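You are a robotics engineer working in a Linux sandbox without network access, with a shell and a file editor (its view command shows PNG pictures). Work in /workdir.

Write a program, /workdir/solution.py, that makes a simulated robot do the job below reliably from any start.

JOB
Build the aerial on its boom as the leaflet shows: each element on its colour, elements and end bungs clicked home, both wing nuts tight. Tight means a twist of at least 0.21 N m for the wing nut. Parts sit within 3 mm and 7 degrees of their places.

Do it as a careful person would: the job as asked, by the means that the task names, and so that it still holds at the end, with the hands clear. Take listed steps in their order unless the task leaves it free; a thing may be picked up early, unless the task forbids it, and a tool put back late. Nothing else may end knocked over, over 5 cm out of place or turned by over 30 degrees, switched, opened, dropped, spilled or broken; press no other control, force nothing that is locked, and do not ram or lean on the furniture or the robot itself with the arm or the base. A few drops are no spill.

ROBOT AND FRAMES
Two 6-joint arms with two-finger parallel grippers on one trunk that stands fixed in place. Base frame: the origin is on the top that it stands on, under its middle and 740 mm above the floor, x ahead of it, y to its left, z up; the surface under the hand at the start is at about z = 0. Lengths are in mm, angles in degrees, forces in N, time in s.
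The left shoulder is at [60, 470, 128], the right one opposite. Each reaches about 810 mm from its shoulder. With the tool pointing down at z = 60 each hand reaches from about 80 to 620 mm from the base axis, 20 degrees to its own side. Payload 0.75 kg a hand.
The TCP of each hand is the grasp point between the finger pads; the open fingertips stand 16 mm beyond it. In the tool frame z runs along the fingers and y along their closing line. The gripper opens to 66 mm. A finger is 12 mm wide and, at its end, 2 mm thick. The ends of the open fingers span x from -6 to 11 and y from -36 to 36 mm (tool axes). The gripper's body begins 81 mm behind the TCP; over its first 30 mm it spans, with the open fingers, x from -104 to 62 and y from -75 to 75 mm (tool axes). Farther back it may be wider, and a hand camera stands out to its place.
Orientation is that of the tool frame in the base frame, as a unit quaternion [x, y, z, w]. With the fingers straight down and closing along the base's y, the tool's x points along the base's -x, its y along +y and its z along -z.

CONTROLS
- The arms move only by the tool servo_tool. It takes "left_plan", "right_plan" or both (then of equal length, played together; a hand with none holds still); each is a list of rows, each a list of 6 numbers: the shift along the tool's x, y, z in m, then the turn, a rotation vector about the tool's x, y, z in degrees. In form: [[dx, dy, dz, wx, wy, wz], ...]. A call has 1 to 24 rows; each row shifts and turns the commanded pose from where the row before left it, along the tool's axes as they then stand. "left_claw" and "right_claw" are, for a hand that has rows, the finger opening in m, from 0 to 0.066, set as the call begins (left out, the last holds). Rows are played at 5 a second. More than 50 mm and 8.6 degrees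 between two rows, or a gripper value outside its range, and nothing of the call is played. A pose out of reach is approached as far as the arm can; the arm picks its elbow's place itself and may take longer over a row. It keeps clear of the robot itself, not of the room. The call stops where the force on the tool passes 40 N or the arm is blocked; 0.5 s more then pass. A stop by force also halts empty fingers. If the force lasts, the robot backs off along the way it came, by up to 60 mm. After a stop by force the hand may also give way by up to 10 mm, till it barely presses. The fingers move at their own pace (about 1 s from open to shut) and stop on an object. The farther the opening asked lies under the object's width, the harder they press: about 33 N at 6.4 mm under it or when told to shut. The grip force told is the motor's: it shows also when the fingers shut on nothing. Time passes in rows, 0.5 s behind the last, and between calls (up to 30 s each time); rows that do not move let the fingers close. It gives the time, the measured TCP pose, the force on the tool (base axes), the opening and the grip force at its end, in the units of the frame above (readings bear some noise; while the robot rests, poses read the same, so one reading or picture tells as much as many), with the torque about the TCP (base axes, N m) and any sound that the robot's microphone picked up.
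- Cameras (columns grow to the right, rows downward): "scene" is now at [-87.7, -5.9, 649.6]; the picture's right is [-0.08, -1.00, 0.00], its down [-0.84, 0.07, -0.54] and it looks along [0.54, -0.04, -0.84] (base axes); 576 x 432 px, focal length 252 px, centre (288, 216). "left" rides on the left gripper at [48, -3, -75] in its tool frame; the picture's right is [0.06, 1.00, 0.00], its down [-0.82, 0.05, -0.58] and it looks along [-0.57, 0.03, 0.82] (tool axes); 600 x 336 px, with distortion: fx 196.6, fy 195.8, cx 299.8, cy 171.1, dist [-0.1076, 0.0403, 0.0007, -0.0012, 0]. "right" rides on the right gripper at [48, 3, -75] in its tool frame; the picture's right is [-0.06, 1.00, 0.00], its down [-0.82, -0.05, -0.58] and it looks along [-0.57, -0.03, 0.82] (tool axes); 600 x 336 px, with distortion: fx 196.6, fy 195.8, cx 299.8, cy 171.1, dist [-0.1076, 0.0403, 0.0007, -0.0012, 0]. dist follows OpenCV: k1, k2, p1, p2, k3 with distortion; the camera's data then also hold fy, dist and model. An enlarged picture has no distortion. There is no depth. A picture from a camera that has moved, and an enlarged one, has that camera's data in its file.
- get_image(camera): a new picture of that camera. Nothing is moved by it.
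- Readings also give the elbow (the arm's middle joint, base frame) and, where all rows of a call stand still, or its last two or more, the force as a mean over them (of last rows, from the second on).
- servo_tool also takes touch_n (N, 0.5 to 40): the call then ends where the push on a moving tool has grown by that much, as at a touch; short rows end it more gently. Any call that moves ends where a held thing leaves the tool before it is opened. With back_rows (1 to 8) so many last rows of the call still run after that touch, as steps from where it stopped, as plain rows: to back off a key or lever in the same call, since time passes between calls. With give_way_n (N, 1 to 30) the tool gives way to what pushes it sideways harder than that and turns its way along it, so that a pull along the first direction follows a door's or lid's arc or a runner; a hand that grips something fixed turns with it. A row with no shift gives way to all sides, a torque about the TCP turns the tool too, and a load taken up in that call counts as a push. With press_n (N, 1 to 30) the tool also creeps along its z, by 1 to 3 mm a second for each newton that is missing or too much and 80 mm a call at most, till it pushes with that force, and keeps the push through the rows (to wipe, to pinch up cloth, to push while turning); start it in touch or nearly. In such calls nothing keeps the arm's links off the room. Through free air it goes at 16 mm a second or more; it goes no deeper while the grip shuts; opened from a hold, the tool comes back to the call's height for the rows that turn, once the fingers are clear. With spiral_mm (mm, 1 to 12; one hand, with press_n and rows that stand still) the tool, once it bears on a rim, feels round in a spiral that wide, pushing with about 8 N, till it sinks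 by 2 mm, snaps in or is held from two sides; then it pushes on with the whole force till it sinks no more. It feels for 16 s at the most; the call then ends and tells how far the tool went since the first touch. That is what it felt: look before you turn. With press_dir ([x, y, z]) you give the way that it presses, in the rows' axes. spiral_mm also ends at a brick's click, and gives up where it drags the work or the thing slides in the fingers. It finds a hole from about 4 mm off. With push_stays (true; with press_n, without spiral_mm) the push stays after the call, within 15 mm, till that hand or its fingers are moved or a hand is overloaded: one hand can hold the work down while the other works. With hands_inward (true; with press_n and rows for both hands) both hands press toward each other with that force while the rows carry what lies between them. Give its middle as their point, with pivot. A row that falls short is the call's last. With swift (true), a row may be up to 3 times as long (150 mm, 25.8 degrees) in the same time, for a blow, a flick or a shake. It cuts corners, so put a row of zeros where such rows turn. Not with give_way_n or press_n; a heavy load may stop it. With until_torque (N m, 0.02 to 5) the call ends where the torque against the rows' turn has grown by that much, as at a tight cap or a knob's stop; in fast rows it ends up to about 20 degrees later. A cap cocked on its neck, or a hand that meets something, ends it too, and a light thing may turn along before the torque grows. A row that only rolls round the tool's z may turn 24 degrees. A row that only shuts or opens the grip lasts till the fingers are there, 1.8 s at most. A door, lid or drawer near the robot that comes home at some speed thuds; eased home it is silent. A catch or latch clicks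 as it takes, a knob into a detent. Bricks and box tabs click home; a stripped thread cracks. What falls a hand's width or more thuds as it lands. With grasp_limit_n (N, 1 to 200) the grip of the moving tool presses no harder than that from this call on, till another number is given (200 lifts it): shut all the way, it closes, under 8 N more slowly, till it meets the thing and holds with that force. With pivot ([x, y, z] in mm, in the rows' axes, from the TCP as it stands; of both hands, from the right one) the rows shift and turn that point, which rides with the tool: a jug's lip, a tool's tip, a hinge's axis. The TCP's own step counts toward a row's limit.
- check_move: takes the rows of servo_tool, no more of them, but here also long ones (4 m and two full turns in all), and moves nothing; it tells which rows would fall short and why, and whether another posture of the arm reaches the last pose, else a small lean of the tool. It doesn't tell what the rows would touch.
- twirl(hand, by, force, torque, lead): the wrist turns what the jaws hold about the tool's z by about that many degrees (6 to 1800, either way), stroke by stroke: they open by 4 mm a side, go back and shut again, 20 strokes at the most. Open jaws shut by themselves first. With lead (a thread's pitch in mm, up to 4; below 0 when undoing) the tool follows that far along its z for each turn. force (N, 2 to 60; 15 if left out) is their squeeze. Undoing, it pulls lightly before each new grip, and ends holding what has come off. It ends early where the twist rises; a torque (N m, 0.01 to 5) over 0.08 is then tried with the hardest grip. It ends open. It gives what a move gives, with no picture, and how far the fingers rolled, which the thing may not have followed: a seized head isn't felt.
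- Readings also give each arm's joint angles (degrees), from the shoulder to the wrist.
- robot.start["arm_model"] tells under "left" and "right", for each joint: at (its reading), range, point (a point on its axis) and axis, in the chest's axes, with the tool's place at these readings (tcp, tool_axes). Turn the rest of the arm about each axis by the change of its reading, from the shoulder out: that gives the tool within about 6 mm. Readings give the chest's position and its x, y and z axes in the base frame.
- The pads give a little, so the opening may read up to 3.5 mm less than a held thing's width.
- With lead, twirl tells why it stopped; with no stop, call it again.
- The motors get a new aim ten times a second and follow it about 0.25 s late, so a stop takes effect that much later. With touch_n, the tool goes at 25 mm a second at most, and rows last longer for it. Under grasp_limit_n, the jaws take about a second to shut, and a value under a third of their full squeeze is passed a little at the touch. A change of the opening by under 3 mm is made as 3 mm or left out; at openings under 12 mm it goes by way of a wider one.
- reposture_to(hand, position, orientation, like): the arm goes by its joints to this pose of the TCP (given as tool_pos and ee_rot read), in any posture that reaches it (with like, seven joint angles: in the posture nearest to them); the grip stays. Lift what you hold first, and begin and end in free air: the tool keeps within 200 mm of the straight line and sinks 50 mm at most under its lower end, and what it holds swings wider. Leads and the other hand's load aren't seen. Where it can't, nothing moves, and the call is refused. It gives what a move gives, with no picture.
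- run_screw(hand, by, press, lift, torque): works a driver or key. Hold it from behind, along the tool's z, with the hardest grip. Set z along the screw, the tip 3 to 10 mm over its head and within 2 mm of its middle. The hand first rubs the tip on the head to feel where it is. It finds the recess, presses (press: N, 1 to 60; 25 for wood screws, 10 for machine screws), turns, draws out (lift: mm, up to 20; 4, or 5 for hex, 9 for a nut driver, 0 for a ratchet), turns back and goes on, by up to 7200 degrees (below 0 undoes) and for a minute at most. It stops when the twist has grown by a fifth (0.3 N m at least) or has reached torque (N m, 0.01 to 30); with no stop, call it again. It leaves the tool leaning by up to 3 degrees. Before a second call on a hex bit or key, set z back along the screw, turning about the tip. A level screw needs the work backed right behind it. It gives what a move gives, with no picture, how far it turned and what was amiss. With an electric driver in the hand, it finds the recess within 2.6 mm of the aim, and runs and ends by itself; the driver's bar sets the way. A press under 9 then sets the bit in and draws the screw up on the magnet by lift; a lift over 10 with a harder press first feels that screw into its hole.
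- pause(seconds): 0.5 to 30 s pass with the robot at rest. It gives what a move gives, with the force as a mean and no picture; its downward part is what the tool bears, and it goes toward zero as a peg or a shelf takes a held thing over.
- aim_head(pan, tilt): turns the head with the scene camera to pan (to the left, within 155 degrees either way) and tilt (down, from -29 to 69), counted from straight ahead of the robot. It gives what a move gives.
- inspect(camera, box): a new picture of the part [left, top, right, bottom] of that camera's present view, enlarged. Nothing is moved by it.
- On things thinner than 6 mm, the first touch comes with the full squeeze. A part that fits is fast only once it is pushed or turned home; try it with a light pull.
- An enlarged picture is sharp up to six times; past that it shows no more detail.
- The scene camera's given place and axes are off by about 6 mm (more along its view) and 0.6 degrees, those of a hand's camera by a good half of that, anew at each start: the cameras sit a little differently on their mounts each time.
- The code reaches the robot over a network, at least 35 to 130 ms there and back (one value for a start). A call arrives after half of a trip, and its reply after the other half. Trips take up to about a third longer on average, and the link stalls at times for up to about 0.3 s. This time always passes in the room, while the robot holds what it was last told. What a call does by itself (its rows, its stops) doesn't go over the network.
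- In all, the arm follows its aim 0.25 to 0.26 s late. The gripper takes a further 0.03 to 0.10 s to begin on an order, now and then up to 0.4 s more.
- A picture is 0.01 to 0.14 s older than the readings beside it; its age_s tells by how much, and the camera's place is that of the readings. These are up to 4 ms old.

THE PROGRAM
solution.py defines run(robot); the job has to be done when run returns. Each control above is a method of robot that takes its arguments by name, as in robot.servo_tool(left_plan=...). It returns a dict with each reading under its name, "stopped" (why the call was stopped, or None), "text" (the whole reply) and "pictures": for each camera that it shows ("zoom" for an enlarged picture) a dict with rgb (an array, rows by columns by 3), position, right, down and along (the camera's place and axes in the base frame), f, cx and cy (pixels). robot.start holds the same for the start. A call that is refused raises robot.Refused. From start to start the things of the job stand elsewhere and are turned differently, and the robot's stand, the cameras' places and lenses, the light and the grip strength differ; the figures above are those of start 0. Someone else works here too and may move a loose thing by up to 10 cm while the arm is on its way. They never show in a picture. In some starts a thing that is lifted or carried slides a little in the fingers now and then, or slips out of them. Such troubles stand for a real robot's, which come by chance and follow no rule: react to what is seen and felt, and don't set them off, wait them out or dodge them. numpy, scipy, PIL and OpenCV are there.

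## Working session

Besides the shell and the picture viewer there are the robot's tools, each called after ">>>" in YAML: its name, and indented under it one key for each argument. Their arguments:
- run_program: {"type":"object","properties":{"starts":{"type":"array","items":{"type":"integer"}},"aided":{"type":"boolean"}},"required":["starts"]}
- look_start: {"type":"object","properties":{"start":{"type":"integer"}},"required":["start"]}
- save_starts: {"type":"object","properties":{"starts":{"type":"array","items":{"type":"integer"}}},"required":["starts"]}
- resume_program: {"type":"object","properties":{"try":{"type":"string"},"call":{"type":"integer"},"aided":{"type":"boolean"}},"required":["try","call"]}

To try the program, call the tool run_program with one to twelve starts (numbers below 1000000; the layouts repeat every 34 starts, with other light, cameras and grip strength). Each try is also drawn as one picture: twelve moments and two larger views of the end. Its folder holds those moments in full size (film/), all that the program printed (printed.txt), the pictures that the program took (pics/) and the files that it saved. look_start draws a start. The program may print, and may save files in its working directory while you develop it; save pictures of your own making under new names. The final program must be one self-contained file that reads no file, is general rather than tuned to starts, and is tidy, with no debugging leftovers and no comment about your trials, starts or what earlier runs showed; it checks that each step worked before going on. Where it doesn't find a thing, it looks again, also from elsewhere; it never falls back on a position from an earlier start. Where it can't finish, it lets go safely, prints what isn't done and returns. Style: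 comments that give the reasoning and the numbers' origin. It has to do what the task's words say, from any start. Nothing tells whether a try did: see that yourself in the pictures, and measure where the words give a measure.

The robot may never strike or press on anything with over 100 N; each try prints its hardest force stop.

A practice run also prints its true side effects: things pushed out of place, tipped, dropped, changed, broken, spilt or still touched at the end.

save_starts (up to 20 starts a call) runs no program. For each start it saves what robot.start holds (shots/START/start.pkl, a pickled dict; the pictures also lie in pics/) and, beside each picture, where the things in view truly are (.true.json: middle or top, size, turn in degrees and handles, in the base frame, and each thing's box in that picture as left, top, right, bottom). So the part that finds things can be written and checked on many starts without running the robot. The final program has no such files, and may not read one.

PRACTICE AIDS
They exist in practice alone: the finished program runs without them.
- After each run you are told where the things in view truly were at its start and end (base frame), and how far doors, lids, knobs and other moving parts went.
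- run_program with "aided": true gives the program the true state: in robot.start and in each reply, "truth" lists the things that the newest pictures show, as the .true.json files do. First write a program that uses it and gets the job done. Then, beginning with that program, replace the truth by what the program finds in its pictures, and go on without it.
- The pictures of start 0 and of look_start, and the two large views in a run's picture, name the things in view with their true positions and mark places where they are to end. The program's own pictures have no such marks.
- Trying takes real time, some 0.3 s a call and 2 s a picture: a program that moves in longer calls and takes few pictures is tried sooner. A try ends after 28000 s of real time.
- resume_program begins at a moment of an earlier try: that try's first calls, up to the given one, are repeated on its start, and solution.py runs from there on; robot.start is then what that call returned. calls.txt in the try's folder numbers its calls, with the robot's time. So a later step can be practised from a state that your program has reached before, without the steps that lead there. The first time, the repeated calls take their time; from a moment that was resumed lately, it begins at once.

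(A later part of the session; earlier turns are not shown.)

>>> run_program:
  starts: [20,21,22,23,24,25,26,27,28,29,30,31]

```text
start 20: the program ran to its end; ended at 2798 s after 1509 calls; force stops 0; side effects: none; picture: runs/064_start20/film.png
truly, at the start (base frame, mm): 
truly, at the end (base frame, mm): loop dipole middle [379.0, 54.0, 45.0], turned -90.0 degrees; brass matching block middle [378.0, 54.0, 57.0], turned -179.0 degrees; orange rain cover middle [378.0, 55.0, 60.0], turned 180.0 degrees; three-rod reflector middle [379.0, 153.0, 78.0], turned -90.0 degrees; red element middle [378.0, -13.0, 48.0], turned -90.0 degrees; yellow element middle [378.0, -60.0, 48.0], turned 90.0 degrees; green element middle [378.0, -107.0, 48.0], turned -90.0 degrees; blue element middle [378.0, -154.0, 48.0], turned -90.0 degrees; white element middle [378.0, -201.0, 48.0], turned -90.0 degrees; wing nut middle [378.0, 55.0, 80.0], turned -12.0 degrees; wing nut middle [378.0, 170.0, 57.0], turned -138.0 degrees; black end bung middle [378.0, 229.0, 37.0], turned 180.0 degrees; black end bung middle [377.0, -256.0, 37.0], turned 0.0 degrees
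The aerial is built.

start 21: the program ran to its end; ended at 3156 s after 1682 calls; force stops 0; side effects: none; picture: runs/064_start21/film.png
truly, at the start (base frame, mm): loop dipole middle [305.0, 324.0, 9.0], turned -107.0 degrees; brass matching block middle [245.0, -119.0, 9.0], turned -113.0 degrees; orange rain cover middle [468.0, 38.0, 11.0], turned -112.0 degrees; three-rod reflector middle [393.0, 195.0, 42.0], turned -83.0 degrees; red element middle [418.0, -595.0, 9.0], turned -92.0 degrees; yellow element middle [322.0, -39.0, 9.0], turned -3.0 degrees; green element middle [258.0, -231.0, 9.0], turned 167.0 degrees; blue element middle [600.0, -425.0, 9.0], turned 139.0 degrees; white element middle [264.0, -413.0, 9.0], turned -151.0 degrees; wing nut middle [513.0, -208.0, 7.0], turned 142.0 degrees; wing nut middle [479.0, -311.0, 7.0], turned 88.0 degrees; black end bung middle [208.0, 20.0, 12.0], turned -101.0 degrees; black end bung middle [231.0, -72.0, 12.0], turned -61.0 degrees; aerial boom middle [378.0, -110.0, 56.0], turned -90.0 degrees; leaflet middle [662.0, -85.0, 133.0], turned -86.0 degrees
truly, at the end (base frame, mm): loop dipole middle [378.0, -44.0, 45.0], turned -91.0 degrees; brass matching block middle [378.0, -45.0, 57.0], turned 89.0 degrees; orange rain cover middle [378.0, -44.0, 60.0], turned -90.0 degrees; three-rod reflector middle [379.0, 54.0, 78.0], turned -90.0 degrees; red element middle [378.0, -113.0, 48.0], turned -90.0 degrees; yellow element middle [378.0, -160.0, 48.0], turned -90.0 degrees; green element middle [378.0, -207.0, 48.0], turned -90.0 degrees; blue element middle [378.0, -254.0, 48.0], turned 89.0 degrees; white element middle [377.0, -301.0, 48.0], turned 90.0 degrees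; wing nut middle [378.0, -45.0, 80.0], turned 131.0 degrees; wing nut middle [379.0, 70.0, 57.0], turned 42.0 degrees; black end bung middle [377.0, -355.0, 37.0], turned 180.0 degrees; black end bung middle [379.0, 130.0, 37.0], turned 31.0 degrees; tool block middle [368.0, 770.0, 35.0], turned 0.0 degrees
Trying again: the blue element lies otherwise than it seemed
Trying again: the second nut can't be mounted as it is held
The aerial is built.

start 22: the program ran to its end; ended at 2556 s after 1357 calls; force stops 0; side effects: none; picture: runs/064_start22/film.png
truly, at the start (base frame, mm): loop dipole middle [418.0, 441.0, 9.0], turned -119.0 degrees; brass matching block middle [508.0, -33.0, 9.0], turned -170.0 degrees; orange rain cover middle [242.0, -176.0, 11.0], turned -41.0 degrees; three-rod reflector middle [472.0, 204.0, 42.0], turned -4.0 degrees; red element middle [185.0, -358.0, 9.0], turned 89.0 degrees; yellow element middle [504.0, -479.0, 9.0], turned 73.0 degrees; green element middle [568.0, -326.0, 9.0], turned -129.0 degrees; blue element middle [420.0, -192.0, 10.0], turned -39.0 degrees; white element middle [431.0, -16.0, 9.0], turned 153.0 degrees; wing nut middle [244.0, -53.0, 7.0], turned -147.0 degrees; wing nut middle [529.0, -118.0, 7.0], turned 98.0 degrees; black end bung middle [259.0, 129.0, 12.0], turned -83.0 degrees; black end bung middle [258.0, 38.0, 12.0], turned -129.0 degrees; aerial boom middle [378.0, -10.0, 56.0], turned -90.0 degrees; leaflet middle [679.0, 18.0, 133.0], turned -89.0 degrees
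truly, at the end (base frame, mm): loop dipole middle [378.0, 53.0, 45.0], turned -90.0 degrees; orange rain cover middle [378.0, 53.0, 60.0], turned 1.0 degrees; three-rod reflector middle [379.0, 154.0, 78.0], turned -90.0 degrees; red element middle [378.0, -14.0, 48.0], turned -90.0 degrees; yellow element middle [378.0, -61.0, 48.0], turned -90.0 degrees; green element middle [378.0, -108.0, 48.0], turned -90.0 degrees; blue element middle [377.0, -155.0, 48.0], turned 90.0 degrees; white element middle [377.0, -202.0, 48.0], turned -90.0 degrees; wing nut middle [378.0, 54.0, 80.0], turned 40.0 degrees; wing nut middle [529.0, -118.0, 7.0], turned 98.0 degrees; black end bung middle [377.0, -256.0, 37.0], turned 0.0 degrees; black end bung middle [378.0, 229.0, 37.0], turned 85.0 degrees
Trying again: the fingers missed the second nut
Trying again: out of reach
Trying again: out of reach
Trying again: out of reach
Trying again: out of reach
Trying again: out of reach
Trying again: out of reach
Trying again: out of reach
Trying again: out of reach
Trying again: out of reach
Stopped: the second nut can't be fitted
While clearing away: out of reach
Not done: second nut

start 23: the program ran to its end; ended at 2867 s after 1497 calls; force stops 0; side effects: none; picture: runs/064_start23/film.png
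truly, at the start (base frame, mm): loop dipole middle [411.0, 385.0, 9.0], turned -73.0 degrees; brass matching block middle [333.0, -290.0, 9.0], turned -95.0 degrees; orange rain cover middle [226.0, -153.0, 11.0], turned -119.0 degrees; three-rod reflector middle [204.0, 155.0, 42.0], turned 149.0 degrees; red element middle [532.0, -496.0, 9.0], turned 105.0 degrees; yellow element middle [238.0, -535.0, 9.0], turned 20.0 degrees; green element middle [477.0, -371.0, 9.0], turned -58.0 degrees; blue element middle [432.0, -213.0, 9.0], turned 11.0 degrees; white element middle [261.0, -344.0, 9.0], turned -98.0 degrees; wing nut middle [350.0, -141.0, 7.0], turned -22.0 degrees; wing nut middle [386.0, -537.0, 7.0], turned 43.0 degrees; black end bung middle [275.0, -57.0, 12.0], turned -57.0 degrees; black end bung middle [302.0, -117.0, 12.0], turned -66.0 degrees; aerial boom middle [378.0, -110.0, 56.0], turned -90.0 degrees; leaflet middle [678.0, -118.0, 133.0], turned -91.0 degrees
truly, at the end (base frame, mm): loop dipole middle [378.0, -41.0, 45.0], turned -90.0 degrees; brass matching block middle [378.0, -41.0, 57.0], turned 0.0 degrees; orange rain cover middle [378.0, -42.0, 60.0], turned 180.0 degrees; three-rod reflector middle [378.0, 58.0, 78.0], turned -90.0 degrees; red element middle [378.0, -109.0, 48.0], turned -90.0 degrees; yellow element middle [378.0, -156.0, 48.0], turned -90.0 degrees; green element middle [378.0, -203.0, 48.0], turned -90.0 degrees; blue element middle [378.0, -250.0, 48.0], turned -90.0 degrees; white element middle [377.0, -297.0, 48.0], turned -90.0 degrees; wing nut middle [378.0, -41.0, 80.0], turned -135.0 degrees; wing nut middle [378.0, 74.0, 57.0], turned -135.0 degrees; black end bung middle [377.0, -351.0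, 37.0], turned 16.0 degrees; black end bung middle [379.0, 133.0, 37.0], turned -86.0 degrees; electric cross screwdriver middle [368.0, 769.0, 159.0], turned 0.0 degrees; way bar (green end pushed in: it drives in; red: o middle [368.0, 764.0, 108.0], slid to 5.0 (shut -5.0, open 5.0); tool block middle [368.0, 770.0, 35.0], turned 0.0 degrees
truly, parts that move: way bar (green end pushed in: it drives in; red: o slides from -5 (shut) to 5 (open) mm: 5 at the start, 5 to 5 on the way, 5 at the end
Trying again: the green element is not where it was
The aerial is built.

start 24: the program ran to its end; ended at 2943 s after 1550 calls; force stops 0; side effects: none; picture: runs/064_start24/film.png
truly, at the start (base frame, mm): 
truly, at the end (base frame, mm): loop dipole middle [329.0, 56.0, 45.0], turned 90.0 degrees; orange rain cover middle [328.0, 55.0, 60.0], turned 90.0 degrees; three-rod reflector middle [329.0, 154.0, 78.0], turned -90.0 degrees; red element middle [328.0, -12.0, 48.0], turned -90.0 degrees; yellow element middle [328.0, -59.0, 48.0], turned 90.0 degrees; green element middle [328.0, -106.0, 48.0], turned -90.0 degrees; blue element middle [328.0, -153.0, 48.0], turned -90.0 degrees; white element middle [327.0, -200.0, 48.0], turned -90.0 degrees; wing nut middle [328.0, 56.0, 80.0], turned -63.0 degrees; wing nut middle [329.0, 171.0, 57.0], turned 38.0 degrees; black end bung middle [327.0, -255.0, 37.0], turned -89.0 degrees; black end bung middle [329.0, 230.0, 37.0], turned 180.0 degrees
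Trying again: the yellow element is not where it was
The aerial is built.

start 25: the program ran to its end; ended at 3178 s after 1730 calls; force stops 0; side effects: none; picture: runs/064_start25/film.png
truly, at the start (base frame, mm): loop dipole middle [385.0, 428.0, 9.0], turned -83.0 degrees; brass matching block middle [323.0, -339.0, 9.0], turned -65.0 degrees; orange rain cover middle [456.0, -28.0, 11.0], turned 146.0 degrees; three-rod reflector middle [298.0, 274.0, 42.0], turned -103.0 degrees; red element middle [532.0, -315.0, 9.0], turned 84.0 degrees; yellow element middle [180.0, -264.0, 9.0], turned -65.0 degrees; green element middle [493.0, -199.0, 9.0], turned 112.0 degrees; blue element middle [337.0, -525.0, 9.0], turned 92.0 degrees; white element middle [514.0, -501.0, 9.0], turned 160.0 degrees; wing nut middle [160.0, -46.0, 7.0], turned -171.0 degrees; wing nut middle [388.0, -394.0, 7.0], turned 129.0 degrees; black end bung middle [203.0, 50.0, 12.0], turned -95.0 degrees; black end bung middle [301.0, 95.0, 12.0], turned -71.0 degrees; aerial boom middle [378.0, -60.0, 56.0], turned -90.0 degrees; leaflet middle [677.0, -60.0, 133.0], turned -90.0 degrees
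truly, at the end (base frame, mm): loop dipole middle [378.0, 6.0, 45.0], turned -91.0 degrees; brass matching block middle [378.0, 6.0, 57.0], turned 89.0 degrees; orange rain cover middle [378.0, 7.0, 60.0], turned -1.0 degrees; three-rod reflector middle [379.0, 106.0, 78.0], turned -90.0 degrees; red element middle [378.0, -61.0, 48.0], turned -90.0 degrees; yellow element middle [378.0, -108.0, 48.0], turned 90.0 degrees; green element middle [378.0, -155.0, 48.0], turned 90.0 degrees; blue element middle [378.0, -202.0, 48.0], turned -90.0 degrees; white element middle [377.0, -249.0, 48.0], turned 89.0 degrees; wing nut middle [378.0, 7.0, 80.0], turned -146.0 degrees; wing nut middle [379.0, 122.0, 57.0], turned 41.0 degrees; black end bung middle [379.0, 181.0, 37.0], turned 0.0 degrees; black end bung middle [377.0, -303.0, 37.0], turned 0.0 degrees; tool block middle [368.0, 820.0, 35.0], turned 0.0 degrees
Trying again: something is in the way of the right hand
Trying again: the reflector is not where it was
Trying again: something is in the way of the right hand
The aerial is built.

start 26: the program ran to its end; ended at 3087 s after 1678 calls; force stops 0; side effects: none; picture: runs/064_start26/film.png
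truly, at the start (base frame, mm): 
truly, at the end (base frame, mm): loop dipole middle [377.0, -42.0, 45.0], turned 90.0 degrees; orange rain cover middle [377.0, -42.0, 60.0], turned -180.0 degrees; three-rod reflector middle [377.0, 56.0, 78.0], turned -90.0 degrees; red element middle [377.0, -110.0, 48.0], turned 90.0 degrees; yellow element middle [377.0, -157.0, 48.0], turned 90.0 degrees; green element middle [377.0, -204.0, 48.0], turned -90.0 degrees; blue element middle [377.0, -251.0, 48.0], turned 90.0 degrees; white element middle [377.0, -298.0, 48.0], turned -90.0 degrees; wing nut middle [377.0, -42.0, 80.0], turned -160.0 degrees; wing nut middle [377.0, 73.0, 57.0], turned 37.0 degrees; black end bung middle [377.0, 132.0, 37.0], turned -166.0 degrees; black end bung middle [377.0, -354.0, 37.0], turned 0.0 degrees; tool block middle [368.0, 770.0, 35.0], turned 0.0 degrees
Trying again: the green element sits too deep in the fingers
Trying again: the blue element lies otherwise than it seemed
The aerial is built.

start 27: the program ran to its end; ended at 2907 s after 1532 calls; force stops 0; side effects: none; picture: runs/064_start27/film.png
truly, at the start (base frame, mm): loop dipole middle [398.0, 421.0, 9.0], turned 83.0 degrees; brass matching block middle [264.0, 210.0, 9.0], turned 20.0 degrees; orange rain cover middle [448.0, 17.0, 11.0], turned -98.0 degrees; three-rod reflector middle [360.0, 310.0, 42.0], turned -94.0 degrees; red element middle [407.0, -140.0, 10.0], turned 43.0 degrees; yellow element middle [210.0, -401.0, 9.0], turned -146.0 degrees; green element middle [509.0, -219.0, 9.0], turned -1.0 degrees; blue element middle [402.0, -374.0, 9.0], turned -14.0 degrees; white element middle [143.0, -228.0,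 9.0], turned -44.0 degrees; wing nut middle [638.0, -296.0, 7.0], turned -11.0 degrees; wing nut middle [296.0, -5.0, 7.0], turned -104.0 degrees; black end bung middle [321.0, 41.0, 12.0], turned -124.0 degrees; black end bung middle [243.0, 119.0, 12.0], turned -103.0 degrees; aerial boom middle [378.0, -10.0, 56.0], turned -90.0 degrees; leaflet middle [674.0, -13.0, 133.0], turned -88.0 degrees
truly, at the end (base frame, mm): loop dipole middle [378.0, 57.0, 45.0], turned 89.0 degrees; brass matching block middle [377.0, 57.0, 57.0], turned -90.0 degrees; orange rain cover middle [378.0, 57.0, 60.0], turned 90.0 degrees; three-rod reflector middle [378.0, 156.0, 78.0], turned -90.0 degrees; red element middle [378.0, -10.0, 48.0], turned -90.0 degrees; yellow element middle [378.0, -57.0, 48.0], turned 90.0 degrees; green element middle [378.0, -104.0, 48.0], turned 90.0 degrees; blue element middle [377.0, -151.0, 48.0], turned -90.0 degrees; white element middle [377.0, -198.0, 48.0], turned -90.0 degrees; wing nut middle [378.0, 173.0, 57.0], turned -139.0 degrees; wing nut middle [378.0, 58.0, 80.0], turned 63.0 degrees; black end bung middle [377.0, -252.0, 37.0], turned 0.0 degrees; black end bung middle [378.0, 232.0, 37.0], turned 180.0 degrees
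The aerial is built.

start 28: the program ran to its end; ended at 3086 s after 1662 calls; force stops 0; side effects: none; picture: runs/064_start28/film.png
truly, at the start (base frame, mm): loop dipole middle [484.0, 30.0, 9.0], turned 174.0 degrees; brass matching block middle [480.0, -339.0, 9.0], turned -23.0 degrees; orange rain cover middle [163.0, -261.0, 11.0], turned -142.0 degrees; three-rod reflector middle [426.0, 248.0, 42.0], turned 69.0 degrees; red element middle [353.0, -638.0, 9.0], turned -99.0 degrees; yellow element middle [528.0, -410.0, 9.0], turned -79.0 degrees; green element middle [431.0, -192.0, 9.0], turned 40.0 degrees; blue element middle [380.0, -446.0, 9.0], turned -12.0 degrees; white element middle [256.0, -163.0, 9.0], turned -4.0 degrees; wing nut middle [193.0, -396.0, 7.0], turned -63.0 degrees; wing nut middle [132.0, -149.0, 7.0], turned 5.0 degrees; black end bung middle [194.0, -69.0, 12.0], turned -108.0 degrees; black end bung middle [278.0, 63.0, 12.0], turned -86.0 degrees; aerial boom middle [378.0, -110.0, 56.0], turned -90.0 degrees; leaflet middle [678.0, -105.0, 133.0], turned -89.0 degrees
truly, at the end (base frame, mm): loop dipole middle [378.0, -46.0, 45.0], turned -90.0 degrees; brass matching block middle [378.0, -46.0, 57.0], turned 180.0 degrees; orange rain cover middle [378.0, -47.0, 60.0], turned -90.0 degrees; three-rod reflector middle [379.0, 52.0, 78.0], turned -90.0 degrees; red element middle [378.0, -114.0, 48.0], turned 90.0 degrees; yellow element middle [378.0, -161.0, 48.0], turned 90.0 degrees; green element middle [378.0, -208.0, 48.0], turned -90.0 degrees; blue element middle [377.0, -255.0, 48.0], turned -91.0 degrees; white element middle [377.0, -302.0, 48.0], turned 89.0 degrees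; wing nut middle [379.0, 69.0, 57.0], turned 38.0 degrees; wing nut middle [378.0, -46.0, 80.0], turned 107.0 degrees; black end bung middle [377.0, -357.0, 37.0], turned 180.0 degrees; black end bung middle [379.0, 128.0, 37.0], turned 180.0 degrees; tool block middle [368.0, 770.0, 35.0], turned 0.0 degrees
truly, parts that move: way bar (green end pushed in: it drives in; red: o slides from -5 (shut) to 5 (open) mm: 5 at the start, 5 to 5 on the way, 5 at the end
Trying again: the cover does not go home
Trying again: something is in the way of the left hand
The aerial is built.

start 29: the program ran to its end; ended at 2252 s after 1080 calls; force stops 0; side effects: none; picture: runs/064_start29/film.png
truly, at the start (base frame, mm): loop dipole middle [398.0, 196.0, 9.0], turned 14.0 degrees; brass matching block middle [230.0, -57.0, 9.0], turned -158.0 degrees; orange rain cover middle [132.0, -132.0, 11.0], turned 168.0 degrees; three-rod reflector middle [128.0, 155.0, 42.0], turned -82.0 degrees; red element middle [255.0, -560.0, 9.0], turned -28.0 degrees; yellow element middle [-17.0, -180.0, 9.0], turned -144.0 degrees; green element middle [191.0, -355.0, 9.0], turned -175.0 degrees; blue element middle [474.0, -334.0, 9.0], turned 88.0 degrees; white element middle [423.0, -445.0, 9.0], turned 122.0 degrees; wing nut middle [254.0, -266.0, 7.0], turned 7.0 degrees; wing nut middle [272.0, -151.0, 7.0], turned -165.0 degrees; black end bung middle [147.0, 1.0, 12.0], turned -59.0 degrees; black end bung middle [171.0, 49.0, 12.0], turned -92.0 degrees; aerial boom middle [328.0, -60.0, 56.0], turned -90.0 degrees; leaflet middle [591.0, -68.0, 133.0], turned -81.0 degrees
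truly, at the end (base frame, mm): loop dipole middle [422.0, 140.0, 9.0], turned 12.0 degrees; brass matching block middle [230.0, -57.0, 9.0], turned -158.0 degrees; orange rain cover middle [132.0, -132.0, 11.0], turned 168.0 degrees; three-rod reflector middle [128.0, 155.0, 42.0], turned -82.0 degrees; red element middle [328.0, -57.0, 48.0], turned -90.0 degrees; yellow element middle [-17.0, -180.0, 9.0], turned -144.0 degrees; green element middle [191.0, -355.0, 9.0], turned -175.0 degrees; blue element middle [474.0, -334.0, 9.0], turned 88.0 degrees; white element middle [423.0, -445.0, 9.0], turned 122.0 degrees; wing nut middle [254.0, -266.0, 7.0], turned 7.0 degrees; wing nut middle [112.0, -228.0, 9.0], turned 90.0 degrees; black end bung middle [328.0, 186.0, 37.0], turned 0.0 degrees; black end bung middle [328.0, -299.0, 37.0], turned 0.0 degrees
Trying again: the yellow element is not to be found
Trying again: the yellow element is not to be found
Trying again: the yellow element is not to be found
Trying again: the yellow element is not to be found
Trying again: the yellow element is not to be found
Trying again: the yellow element is not to be found
Trying again: the yellow element is not to be found
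Trying again: the yellow element is not to be found
Trying again: the yellow element is not to be found
Trying again: the yellow element is not to be found
Stopped: the yellow element can't be fitted
Not done: yellow element, green element, blue element, white element, dipole, block, cover, reflector, first nut, second nut

start 30: the program ran to its end; ended at 17 s after 5 calls; force stops 0; side effects: none; picture: runs/064_start30/film.png
truly, at the start (base frame, mm): 
truly, at the end (base frame, mm): 
  r = _umath_linalg.det(a, signature=signature)
Stopped: SVD did not converge
Not done: first bung, second bung, red element, yellow element, green element, blue element, white element, dipole, block, cover, reflector, first nut, second nut

start 31: the program ran to its end; ended at 2896 s after 1513 calls; force stops 0; side effects: none; picture: runs/064_start31/film.png
truly, at the start (base frame, mm): 
truly, at the end (base frame, mm): loop dipole middle [327.0, 3.0, 45.0], turned -90.0 degrees; orange rain cover middle [328.0, 4.0, 60.0], turned -90.0 degrees; three-rod reflector middle [328.0, 103.0, 78.0], turned -90.0 degrees; red element middle [328.0, -64.0, 48.0], turned 90.0 degrees; yellow element middle [327.0, -111.0, 48.0], turned -90.0 degrees; green element middle [327.0, -158.0, 48.0], turned -90.0 degrees; blue element middle [327.0, -205.0, 48.0], turned -90.0 degrees; white element middle [327.0, -252.0, 48.0], turned 90.0 degrees; wing nut middle [328.0, 119.0, 57.0], turned 39.0 degrees; wing nut middle [328.0, 4.0, 80.0], turned -106.0 degrees; black end bung middle [327.0, -306.0, 37.0], turned 0.0 degrees; black end bung middle [328.0, 179.0, 37.0], turned 0.0 degrees
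Trying again: the green element sits too deep in the fingers
The aerial is built.
```

```bash
cd /workdir; cat runs/064_start30/calls.txt; ls runs/064_start30 runs/064_start30/pics; tail -30 runs/064_start22/calls.txt; ls runs/064_start22/pics | tail -5
```

```text
1 7.8 s servo_tool
2 8.8 s pause
3 9.9 s pause
4 15.3 s servo_tool
5 16.7 s servo_tool
runs/064_start30:
calls.txt
film
film.png
pics
printed.txt
solution.py

runs/064_start30/pics:
000_left.json
000_left.png
000_right.json
000_right.png
000_scene.json
000_scene.png
1328 2510.4 s servo_tool
1329 2511.6 s pause
1330 2512.7 s pause
1331 2514.8 s servo_tool
1332 2515.9 s pause
1333 2516.9 s pause
1334 2518.9 s servo_tool
1335 2520.0 s pause
1336 2521.2 s pause
1337 2523.3 s servo_tool
1338 2524.4 s pause
1339 2525.5 s pause
1340 2527.8 s servo_tool
1341 2528.9 s pause
1342 2529.9 s pause
1343 2531.9 s servo_tool
1344 2533.0 s pause
1345 2534.0 s pause
1346 2536.0 s servo_tool
1347 2537.1 s pause
1348 2538.1 s pause
1349 2540.1 s servo_tool
1350 2541.1 s pause
1351 2542.2 s pause
1352 2544.2 s servo_tool
1353 2545.2 s pause
1354 2546.3 s pause
1355 2548.2 s servo_tool
1356 2553.7 s servo_tool
1357 2556.4 s servo_tool
995_zoom.png
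997_zoom.json
997_zoom.png
998_zoom.json
998_zoom.png
```

>>> save_starts:
  starts: [30,29,22]

```text
shots/30: start.pkl, 
shots/29: start.pkl, pics/000_scene.true.json, pics/000_right.true.json, pics/000_left.true.json
shots/22: start.pkl, pics/000_scene.true.json, pics/000_right.true.json, pics/000_left.true.json
```

```bash
cd /workdir; wc -l src/*.py; cat src/50_arm.py
```

```text
    25 src/00_head.py
    54 src/10_frames.py
   119 src/20_shape.py
   294 src/30_parts.py
   248 src/40_view.py
   277 src/50_arm.py
   244 src/60_plan.py
   213 src/65_survey.py
   306 src/70_bench.py
   378 src/80_fit.py
   174 src/85_nuts.py
   327 src/90_job.py
  2659 total


# ---------------------------------------------------------------------------------------------
# An arm: its kinematics, its camera, and moves that allow for the friction in its joints
# ---------------------------------------------------------------------------------------------

# Links from robot.start["arm_model"]; the upper arm is cranked by 59.55 mm at the elbow.
UPPER_ARM, FOREARM, WRIST_TO_TCP = np.array([59.55, 0, 300]), 300.0, 199.7
# Its joint ranges, less a few degrees for corrections. The elbow stays 10 degrees from straight
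# and the wrist's pitch 15 degrees from its singularity.
JOINT_LOW = np.array([-170, -99, 21, -170, 15, -171])
JOINT_HIGH = np.array([170, 66, 170, 170, 121, 171])
# A joint trails its aim by about this much before it moves, in degrees. It is set a little under
# what was measured: too little only costs another step, too much would make the joint hunt.
DEAD_BAND = np.array([0.1, 0.7, 0.25, 0.1, 0.13, 0.12])
# N m for each degree that a joint is held back from its aim, from pressing on the table.
STIFFNESS = np.radians([150, 270, 320, 40, 120, 10])
STILL = [0.0] * 6


def forward(joints):
    """The tool's pose in the shoulder's frame."""
    return (turn(z=joints[0]) @ turn(y=joints[1]) @ shift(*UPPER_ARM) @ turn(y=joints[2])
            @ shift(z=FOREARM) @ turn(z=joints[3]) @ turn(y=joints[4]) @ turn(z=joints[5])
            @ shift(z=WRIST_TO_TCP))


def backward(poses):
    """Joint angles, elbow up, for one such pose or an array of them; NaN out of reach."""
    x, y, z = np.moveaxis(poses[..., :3, 3] - WRIST_TO_TCP * poses[..., :3, 2], -1, 0)
    upper, crank = np.linalg.norm(UPPER_ARM), np.arctan2(UPPER_ARM[0], UPPER_ARM[2])
    cosine = (x * x + y * y + z * z - upper ** 2 - FOREARM ** 2) / (2 * upper * FOREARM)
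    bend = np.arccos(np.where(abs(cosine) < 1, cosine, np.nan))
    swing = np.arctan2(y, x)
    lean = (np.arctan2(np.hypot(x, y), z)
            - np.arctan2(FOREARM * np.sin(bend), upper + FOREARM * np.cos(bend)))
    # The tool's axes as the forearm sees them give the wrist's three angles.
    ahead, left, up = np.moveaxis(poses[..., :3, :3], -2, 0)
    c, s, cp, sp = (f(a)[..., None] for a in (swing, lean + bend) for f in (np.cos, np.sin))
    ahead, left = c * ahead + s * left, c * left - s * ahead
    ahead, up = cp * ahead - sp * up, sp * ahead + cp * up
    return np.degrees(np.stack([swing, lean - crank, bend + crank,
                                np.arctan2(left[..., 2], ahead[..., 2]),
                                np.arccos(np.clip(up[..., 2], -1, 1)),
                                np.arctan2(up[..., 1], -up[..., 0])], -1))


def leeway(joints):
    """Degrees left to the nearest joint limit; negative for a pose that can't be taken."""
    return np.nan_to_num(np.minimum(joints - JOINT_LOW, JOINT_HIGH - joints).min(-1), nan=-99.0)


def row_between(start, end):
    step = gap(np.eye(4), inv(start) @ end)
    return [float(v) for v in np.r_[step[:3] / 1000, step[3:]]]


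class Trouble(Exception):
    """A step did not go as planned."""


class Arm:
    """`pose` is where the tool truly is: the readings, corrected by 18 calibrated `errors`
    (the joints' zeros, the shoulder's frame and the tool's frame)."""

    def __init__(self, robot, side):
        self.robot, self.side = robot, side
        self.sign = 1 if side == "left" else -1
        self.shoulder = shift(60, 470 * self.sign, 128.1)
        self.errors = np.zeros(18)
        self.held = None                            # the part in the fingers
        self.grip = None                            # its pose in the tool's frame
        self.width = 0.0                            # and the opening at which it was taken
        self.aim = None                             # the joints' aims, while the arm pushes
        self.clicked = False                        # set when something is heard to snap home
        # The camera's place is reported for its nominal mount. Unlike the tool's position it
        # carries no bias, which is how that bias is found.
        self.bias = np.zeros(3)
        self.note(robot.start)
        self.lens = robot.start["pictures"][side]
        camera = View(self.lens).frame
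        self.nominal = inv(self.read) @ camera
        self.nominal[:3, 3] = 48.0, -2.9 * self.sign, -74.7
        self.bias = (self.read @ self.nominal - camera)[:3, 3]
        self.mount = self.nominal
        self.note(robot.start)

    def note(self, reply):
        self.reply = reply
        self.read = shift(*reply[self.side + "_tool_pos"] - self.bias)
        self.read[:3, :3] = Rotation.from_quat(reply[self.side + "_ee_rot"]).as_matrix()
        self.joints = backward(inv(self.shoulder) @ self.read)
        self.opening = reply[self.side + "_gripper_width"]
        self.force = np.array(reply.get(self.side + "_mean force",
                                        reply[self.side + "_wrist_force"]))
        self.clicked |= any(word in (reply.get("heard") or "") for word in ("snap", "click"))
        return reply

    def pose_at(self, joints, errors=None):
        errors = self.errors if errors is None else errors
        return (nudge(self.shoulder, errors[6:12]) @ forward(joints + errors[:6])
                @ nudge(np.eye(4), errors[12:]))

    def joints_for(self, poses):
        return backward(inv(nudge(self.shoulder, self.errors[6:12])) @ poses
                        @ inv(nudge(np.eye(4), self.errors[12:]))) - self.errors[:6]

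    @property
    def pose(self):
        return self.pose_at(self.joints)

    @property
    def empty(self):
        """Whether the fingers have shut past the width at which they took a part."""
        return self.opening < max(1.5, self.width - 8)

    def play(self, rows, opening=None, **options):
        """Plays any number of rows; gives why it was stopped, or None."""
        if opening is not None:
            options[self.side + "_claw"] = float(np.clip(opening, 0, 66)) / 1000
        for k in range(0, len(rows), 24):
            options[self.side + "_plan"] = rows[k:k + 24]
            reply = self.note(self.robot.servo_tool(**options))
            why = reply["stopped"] or next((key for key in reply if "out of reach" in key), None)
            if why:
                return why
        return None

    def follow(self, path, **options):
        """Runs through joint angles, each aim set ahead of its joint by the dead band.

        The last row takes that lead away again, or the arm would creep on while it rests."""
        joints, lead, aims = self.joints, np.zeros(6), [self.joints]
        for onward in path:
            lead = np.clip(lead + (onward - joints) / 0.15, -1, 1)
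            joints = onward
            aims.append(joints + lead * DEAD_BAND)
        poses = [forward(aim) for aim in aims + [aims[-1], aims[-1], joints]]
        return self.play([row_between(a, b) for a, b in zip(poses, poses[1:])], **options)

    def line(self, start, goal, stride=24.0):
        """Joint angles along a straight line. With the leads a row stays under the 50 mm and
        8.6 degrees that are allowed."""
        step, (distance, angle) = gap(start, goal), apart(start, goal)
        count = int(max(distance / stride, angle / 5)) + 1
        return [self.joints_for(nudge(start, step * (k + 1) / count)) for k in range(count)]

    @staticmethod
    def sweep(start, goal):
        """Joint angles that change evenly, which keeps the wrist within its range."""
        fine = [forward(joints) for joints in np.linspace(start, goal, 13)]
        steps = np.array([apart(a, b) for a, b in zip(fine, fine[1:])])
        return list(np.linspace(start, goal, int(12 * (steps / (26, 5.5)).max()) + 2)[1:])

    def run_path(self, path, **options):
        if leeway(np.array(path)).min() < -4:
            raise Trouble("out of reach")
        stopped = self.follow(path, **options)
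        if stopped:
            raise Trouble(stopped)

    def rates(self, joints, point):
        """How a frame that rides on the tool moves for a degree of each joint, row by row."""
        pose = self.pose_at(joints) @ point
        return np.array([gap(pose, self.pose_at(joints + 0.01 * step) @ point)
                         for step in np.eye(6)]) / 0.01

    @property
    def focus(self):
        """What has to be in the right place: the held part, or else the fingertips."""
        return shift(*FINGERTIPS) if self.held is None else self.grip

    def sparing(self, joints):
        """The change to these angles that leaves the shoulder's pitch as it is, if the elbow and
        the wrist can make up for it with under a degree of tilt. That joint sticks most, and far
        out its errors come to 5 mm of height."""
        rates, stay = self.rates(joints, self.focus), self.joints[1] - joints[1]
        weighed = rates * (1, 1, 1, 0.3, 0.3, 0.3)
        others = np.linalg.lstsq(np.delete(weighed, 1, 0).T, -stay * weighed[1], rcond=None)[0]
        change = np.insert(others, 1, stay)
        return change * (np.linalg.norm((change @ rates)[3:]) < 1 and abs(stay) < 1.5)

    def move(self, goal, stride=24.0, **options):
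        path = np.array(self.line(self.pose, goal, stride))
        if np.isfinite(path).all() and path[-1, 2] < 110:       # with the elbow well open
            path += np.linspace(0, self.sparing(path[-1]), len(path) + 1)[1:]
        self.run_path(list(path), **options)

    def settle(self, goal, across=0.6, height=1.2, strict=True):
        """Each correction scatters by about 0.7 mm, so it is repeated till one lands close.

        Against something solid the corrections would only add up to a push; friction alone shows
        as up to 8 N."""
        for attempt in range(10):
            miss, slack = gap(self.pose @ self.focus, goal @ self.focus), 1 + attempt / 10
            if np.linalg.norm(self.force) > 13:
                self.relieve()
                break
            if (np.hypot(*miss[:2]) < across * slack and abs(miss[2]) < height * slack
                    and np.linalg.norm(miss[3:]) < across * slack + 0.8):
                return
            self.move(goal, 8.0)
        if strict and np.linalg.norm(miss[:3]) > 4 + height:
            raise Trouble("something is in the way of the %s hand" % self.side)

    def aim_for(self, goal, force):
        """The joints' aims that push toward `goal` with a force at the fingertips: each lies as
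        far ahead as its joint gives under its share. An aim that is merely moved on along the
        push would slew the soft arm sideways by half of that way."""
        joints = self.joints_for(goal)
        give = np.degrees(self.rates(joints, shift(*FINGERTIPS))[:, :3] / 1000) @ force / STIFFNESS
        return joints + give + np.clip(give, -DEAD_BAND, DEAD_BAND)

    def push(self, goal, force):
        return strain({self: self.aim_for(goal, force)})

    def relieve(self):
        """Takes the load off a blocked arm: each aim goes back by what its joint has given."""
        for _ in range(3):
            if np.linalg.norm(self.force) > 8:
                self.aim = self.aim_for(self.pose, -0.8 * self.force)
                strain({self: self.joints})
                self.aim = None

    def open_to(self, opening, **options):
        self.play([STILL] * 7, opening, **options)      # the fingers need up to 1.4 s

    def picture(self, box):
        """An enlarged picture, with its camera put where it truly is."""
        view = View(self.robot.inspect(camera=self.side, box=box)["pictures"]["zoom"])
        view.joints = backward(inv(self.shoulder) @ view.frame @ inv(self.nominal))
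        view.tool = self.pose_at(view.joints)
        view.frame = view.tool @ self.mount
        return view

    def picture_of(self, points):
        return self.picture(framing(self.lens, self.pose @ self.mount, points, 3 / 4))

    def calibrate_mount(self):
        """The fingers show where the camera sits: it may be 8 mm off, mostly along its view."""
        steps = []
        for opening in (40, 66):
            self.open_to(opening)
            view, fingers = self.picture([150, 84, 450, 252]), Shape(finger_solids(self.opening))
            view.frame = self.nominal
            guesses = [slide(view, fingers, shift(*depth * view.frame[:3, 2]), 8)[0][1]
                       for depth in (-5, 0, 5)]
            fit = best(refine([view], fingers, guess, np.eye(4), (4, 4, 4, .3, .3, .3),
                              (16, 8, 4, 3)) for guess in guesses)
            steps.append(gap(np.eye(4), fit.pose))
        self.mount = inv(nudge(np.eye(4), np.mean(steps, 0))) @ self.nominal


def strain(aims):
    """Moves the aims of one or both arms, in step, while they push. Gives the reply."""
    spans = {arm: (arm.joints if arm.aim is None else arm.aim, aim) for arm, aim in aims.items()}
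    count = 1 + int(max(max(np.array(apart(forward(start), forward(aim))) / (4, 2))
                        for start, aim in spans.values()))
    plans = {}
    for arm, span in spans.items():
        poses = [forward(joints) for joints in np.linspace(*span, min(count, 21) + 1)]
        plans[arm.side + "_plan"] = ([row_between(*pair) for pair in zip(poses, poses[1:])]
                                     + [STILL] * 3)
    reply = next(iter(aims)).robot.servo_tool(**plans)
    for arm, aim in aims.items():
        arm.note(reply)
        arm.aim = None if reply["stopped"] else aim     # a stop puts the aim where the arm is
    return reply


def ease(*arms):
    """Ends a push. An arm springs back a little as it is relieved, so its aim follows twice."""
    for _ in range(2):
        if any(arm.aim is not None for arm in arms):
            strain({arm: arm.joints for arm in arms})
    for arm in arms:
        arm.aim = None
```

```bash
cd /workdir; cat src/90_job.py
```

```text
# ---------------------------------------------------------------------------------------------
# The job: look, choose the next move, make it, and look again
# ---------------------------------------------------------------------------------------------

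HEAD_AIMS = ((-8, 58), (15, 52), (-30, 52))     # the first takes in all that the arms reach
ELBOW_ROOM = Kind(Shape([(rod((0, 0, 0), (0, 0, 30), 60), "")]), spacing=8.0)


class Builder(Screwer):

    # --- finding things ---

    def find_bench(self):
        for arm in self.arms:
            self.park(arm)
        leaflet = self.things["leaflet"]
        for aim in HEAD_AIMS:
            self.head.aim(*aim)
            views = [self.head.picture_of(patch) for patch in PATCHES]
            self.boom.pose = self.cradle.pose = find_boom(self.head, views, self.stand)
            leaflet.pose = find_leaflet(self.head, leaflet)
            if self.boom.pose is not None and leaflet.pose is not None:
                break
        else:
            raise Trouble("the boom and the leaflet are not to be found")
        self.seek(self.head, views)
        for arm in self.arms:
            self.calibrate(arm)
        if self.missing():
            self.look_round()

    def missing(self):
        return [part for part in self.parts if part.pose is None]

    def seek(self, camera, views):
        search(camera, views, self.missing(), self.things.values())

    def behind_others(self, view, *but):
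        view = copy.copy(view)
        view.blockers = [(ROBOT_FEET, np.eye(4), 0.0)] + [
            (thing.shape, thing.pose, 2.0) for thing in self.things.values()
            if thing not in but and thing.pose is not None]
        return view

    def check_boom(self, may_right=True):
        """A mishap can slide the boom farther than a hand looks for it, or lift one of its ends on
        to a post, 12 mm up and 14 to the side. Where it lies, over 0.5 of its edges are borne out.
        For a small slide the hands' own measure is the better one."""
        mounted = [part for part in self.parts if part.seat is not None]
        view = self.head.picture_of(carry(self.boom.pose, box(560, 130, (0, 90))))
        view, aerial = self.behind_others(view, self.boom, *mounted), self.aerial(mounted)
        spread = local_spread(self.boom.pose, (2, .7, .7, .1, .1, .1))
        fit = best(refine([view], aerial, guess, guess, spread, (3, 2))
                   for guess in (self.boom.pose @ shift(x) for x in range(-30, 31, 3)))
        way = (inv(self.boom.pose) @ fit.pose)[0, 3]
        debug_view(view, [(aerial, fit.pose)], 'slide %.2f' % fit.support); print('  slide', round(fit.support, 2), gap(self.boom.pose, fit.pose), round((inv(self.cradle.pose) @ self.boom.pose)[0, 3], 1)) #DBG
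        if fit.support < 0.5 and may_right:
            guesses = [self.boom.pose @ shift(end, 0, BOOM_AXIS) @ turn(y=np.degrees(6 / end))
                       @ turn(z=1.8 * side) @ turn(x=roll) @ shift(-end, 0, -BOOM_AXIS)
                       for end in (216, -216) for side in SIDES for roll in (0, 9, -9)]
            lifted = locate([view], aerial, guesses, 20, (4, 3, 3, 3, .5, .5), keep=6, restarts=0)
            debug_view(view, [(aerial, lifted.pose)], 'lifted %.2f' % lifted.support); print('  lifted', round(lifted.support, 2), carry(inv(self.boom.pose) @ lifted.pose, np.array([(-216, 0, 37.5), (216, 0, 37.5)])).round(1).tolist(), gap(self.boom.pose, lifted.pose)[3:]) #DBG
            if lifted.support > max(SEEN, fit.support + 0.1):
                self.right_boom(lifted.pose)
                return self.check_boom(may_right=False)
        if fit.support > SEEN and abs(way) > 3:
            self.slide_boom(way)

    def support_on_stud(self, part):
        """How well the scene camera bears out that a part is on its stud."""
        place = self.boom.pose @ part.home.seats[0]
        around = box(*zip(part.shape.low - 15, part.shape.high + 15))
        view = self.head.picture_of(carry(place, around))
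        fit = locate([self.behind_others(view, part)], part.shape, [place], 6, (3, 3, 3, 1, 1, 2))
        debug_view(view, [(part.shape, fit.pose)], 'on stud %.2f' % fit.support); print('  on stud', part.name, round(fit.support, 2), gap(place, fit.pose)) #DBG
        return fit.support

    def is_gone(self, part, views):
        """A part on the table is known by its colour, one on a stud by its edges."""
        if part.seat is not None:
            return part in self.on_top(part.home.tip) and self.support_on_stud(part) < CHANCE
        share = painted_share([self.behind_others(view, part) for view in views], part, part.pose)
        return share is not None and share < 0.3

    def survey(self):
        """Anything loose may have been moved meanwhile: what is gone is searched for."""
        for arm in self.arms:
            self.park(arm)
        self.check_boom()
        views = [self.head.picture_of(patch) for patch in PATCHES]
        for view in views:
            view.masks = paint_masks(view)
        lost = set(self.missing())
        for part in self.parts:
            if part in lost:                    # a hand may have failed to see it on its stud
                seat = part.home.seats[0]
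                if (part.on_stud and "nut" not in part.name and part is self.undone()[0]
                        and part.last_seen is not None and part.last_seen[2] > BOOM_AXIS
                        and self.support_on_stud(part) > 0.55):
                    part.pose, part.seat, part.fallen = self.boom.pose @ seat, seat, False
            elif self.is_gone(part, views):
                print('  gone', part.name) #DBG
                part.lose()
        self.seek(self.head, views)
        if set(self.missing()) - lost:
            self.look_round()

    def look_round(self):
        """The hands look where the scene camera can't: behind the boom and the robot's feet."""
        behind = self.boom.pose[0, 3] - 10
        for x, y, yaw in ((behind, 110, 0), (260, 470, 180), (behind, 400, 0), (130, 130, 0)):
            for arm in self.arms[::-1]:
                tool = shift(x, y * arm.sign, 200) @ turn(z=yaw) @ DOWN
                tool = next((tool @ turn(z=roll) for roll in (0, 20, -20)
                             if leeway(arm.joints_for(tool @ turn(z=roll))) > 0), None)
                if not self.missing() or tool is None:
                    continue
                self.call_on(arm)
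                path = self.way_to(arm, tool)
                if path is not None:
                    arm.run_path(path, opening=66)
                    view = arm.picture([110, 0, 490, 213])
                    self.hide_behind(view, arm, *self.things.values())
                    self.seek(arm, [view])

    def look_closely(self, part):
        """The scene camera may be wrong by some mm, or about the way a small part lies."""
        height = max(110, carry(part.pose, part.shape.corners)[:, 2].max() + 45)
        tools = [shift(*part.middle[:2], height) @ turn(z=yaw) @ DOWN @ turn(y=lean)
                 for lean in (0, 25) for yaw in range(0, 360, 45)]
        for arm, tool in sorted(itertools.product(self.arms, tools),
                                key=lambda pair: -min(leeway(pair[0].joints_for(pair[1])), 10)):
            if self.way_to(arm, tool) is not None:
                self.call_on(arm)
                self.travel(arm, tool, opening=66)
                if not self.spot(arm, part, 18):
                    part.lose(mirage=True)
                return

    def find(self, part):
        """Looks again, then from elsewhere, and at last also where it seemed to be in vain."""
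        self.survey()
        if part.pose is None:
            self.look_round()
        if part.pose is None:
            part.mirages = []
            self.survey()
        if part.pose is not None and part.fallen:
            self.look_closely(part)
        if part.pose is None:
            raise Trouble("the %s is not to be found" % part.name)

    # --- choosing a move ---

    def built(self, parts):
        """Stand-ins for these parts as they will be once they are mounted."""
        ghosts = [Thing(part.name, part.kind) for part in parts if part.seat is None]
        for ghost in ghosts:
            ghost.seat = self.things[ghost.name].home.seats[0]
            ghost.pose = self.boom.pose @ ghost.seat
        return ghosts

    def trapped(self, part):
        """Whether the parts that come before this one would keep the hands from it."""
        ghosts = self.built(self.parts[:self.parts.index(part)])
        if Obstacles(ghosts).tree.query(part.middle)[0] > part.shape.radius + 120:
            return False
        fixed = [thing for thing in self.things.values()
                 if thing.seat is not None or not thing.home]
        route = Route(self.arms, part, Obstacles(fixed + ghosts), 6)
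        return not any(route.liftable(*taking) for taking in route.takings(part.pose, 6))

    def move_of(self, part, making_way_for=None, without=()):
        """The next move of a part toward its seat, or aside if it is making way for another."""
        things = [thing for thing in self.things.values()
                  if thing is not part and thing not in without]
        later, among = None, things
        if making_way_for is not None:
            ghosts = self.built(self.parts[:self.parts.index(part)])
            among = [thing for thing in things if thing.seat is not None or not thing.home]
            later = Obstacles(things + ghosts + self.elbow_room(making_way_for))
        for margin in (5, 2, 0.5):
            move = Route(self.arms, part, Obstacles(things), margin, later).next_move(
                self.boom.pose @ part.home.seats[0],
                lambda arm, grip: self.seat_for(arm, part, grip, among, spare=2) is not None)
            if move is not None:
                return move
        return None

    @staticmethod
    def elbow_room(part):
        """A stand-in for the space that a hand needs round a part."""
        room = Thing("room", ELBOW_ROOM)
        room.pose = shift(*part.middle[:2])
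        return [room]

    def next_move(self, part, making_way_for=None, waiting=()):
        """Gives a part and its move: this part, or else the loose one that is in its way."""
        move = self.move_of(part, making_way_for)
        if move is not None:
            return part, move
        places = np.array([part.middle,
                           carry(self.boom.pose @ part.home.seats[0], part.shape.middle)])
        others = [other for other in self.parts if other.seat is None and other.pose is not None
                  and other is not part]
        room = {other: other.shape.distance(carry(inv(other.pose), places)).min()
                for other in others}
        others = sorted((other for other in others if room[other] < part.shape.radius + 150),
                        key=room.get)
        for count, other in enumerate(others):
            if other not in waiting and self.move_of(part, making_way_for, others[:count + 1]):
                return self.next_move(other, part, (*waiting, part))
        raise Trouble("no hand can get at the %s" % part.name)

    def choose(self, part):
        """Parts that would be trapped are put aside first, while they can still be reached."""
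        for other in self.parts[self.parts.index(part) + 1:]:
            if other.pose is not None and other.seat is None and self.trapped(other):
                try:
                    return self.next_move(other, other)
                except Trouble:
                    pass                    # there may be room for it when more is mounted
        try:
            return self.next_move(part)
        except Trouble:
            for other in self.parts:
                other.tries.clear()
            self.look_closely(part)
            raise

    # --- making it ---

    def recover(self):
        """Draws the hands back from whatever they were at, and puts down what they hold."""
        ease(*self.arms)
        for arm in self.arms:
            arm.note(self.robot.pause(seconds=0.5))
            arm.relieve()
            if arm.held is not None and arm.empty:
                arm.held.pose = arm.pose @ arm.grip
                arm.held.lose()
                arm.held = None
            if arm.held is not None:
                self.lift_off(arm)
            elif arm.pose[2, 3] < 130:
                arm.open_to(arm.opening + 8)
                arm.move(arm.pose @ shift(z=-30), 8.0)
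        for arm in self.arms:
            part = arm.held
            if part is not None:
                self.check_grip(arm)
                part.pose = arm.pose @ arm.grip
                place = Route(self.arms, part, self.obstacles(), 2).place_for_held(arm)
                if place is None:
                    raise Trouble("there is no room to put the %s down" % part.name)
                self.put_down(arm, place)

    def undone(self):
        return [part for part in self.parts if not part.done]

    def advance(self, part):
        """Makes the next move toward fitting a part, unless an earlier one has come off."""
        if part.seat is None:
            self.find(part)
            if part is not self.undone()[0] or part.seat is not None:
                return
            self.centre_boom()
            moved, move = self.choose(part)
            print('MOVE', self.robot.n, moved.name, move.arm.side, [h is move.hold for h in moved.kind.holds].index(True), move.hold.use, moved.middle.round(), 'mount' if move.put is None else move.put[:2, 3].round()) #DBG
            self.take(move, moved)
            if move.drag:
                return self.drag(move.arm, move.drag)
            self.lift(move.arm)
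            if move.put is not None:
                return self.put_down(move.arm, move.put)
            self.mount(move.arm)
        if "nut" in part.name:
            self.tighten(part)
        part.done = True

    def build(self):
        """Each part may take 30 moves, and 9 of them may go wrong. A ValueError is a pose that
        has no solution."""
        moves, troubles, upset = collections.Counter(), collections.Counter(), False
        while self.undone():
            part = self.undone()[0]
            moves[part] += 1
            if moves[part] > 30 or troubles[part] > 9:
                raise Trouble("the %s can't be fitted" % part.name)
            if troubles[part] > DEBUG_TROUBLES: raise Trouble('debug limit') #DBG
            try:
                if upset:
                    self.recover()
                upset = False
                save_state(self, self.robot) #DBG
                self.advance(part)
            except (Trouble, self.robot.Refused, ValueError) as trouble:
                print("Trying again:", trouble)
                if not isinstance(trouble, Trouble): __import__('traceback').print_exc(file=__import__('sys').stdout) #DBG
                troubles[part] += 1
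                upset = True

    def finish(self):
        """Leaves the hands empty and clear."""
        for step in (self.recover, *(functools.partial(self.park, arm) for arm in self.arms)):
            try:
                step()
            except (Trouble, self.robot.Refused, ValueError) as trouble:
                print("While clearing away:", trouble)


def run(robot):
    robot = Spy(robot) #DBG
    builder = load_state(robot, RESUME) if RESUME else Builder(robot) #DBG
    #REAL builder = Builder(robot)
    try:
        if not RESUME: builder.find_bench() #DBG
        #REAL builder.find_bench()
        builder.build()
    except (Trouble, robot.Refused, ValueError) as trouble:
        print("Stopped:", trouble)
    builder.finish()
    save_state(builder, robot) #DBG
    left = [part.name for part in builder.undone()]
    print("Not done: " + ", ".join(left) if left else "The aerial is built.")
```

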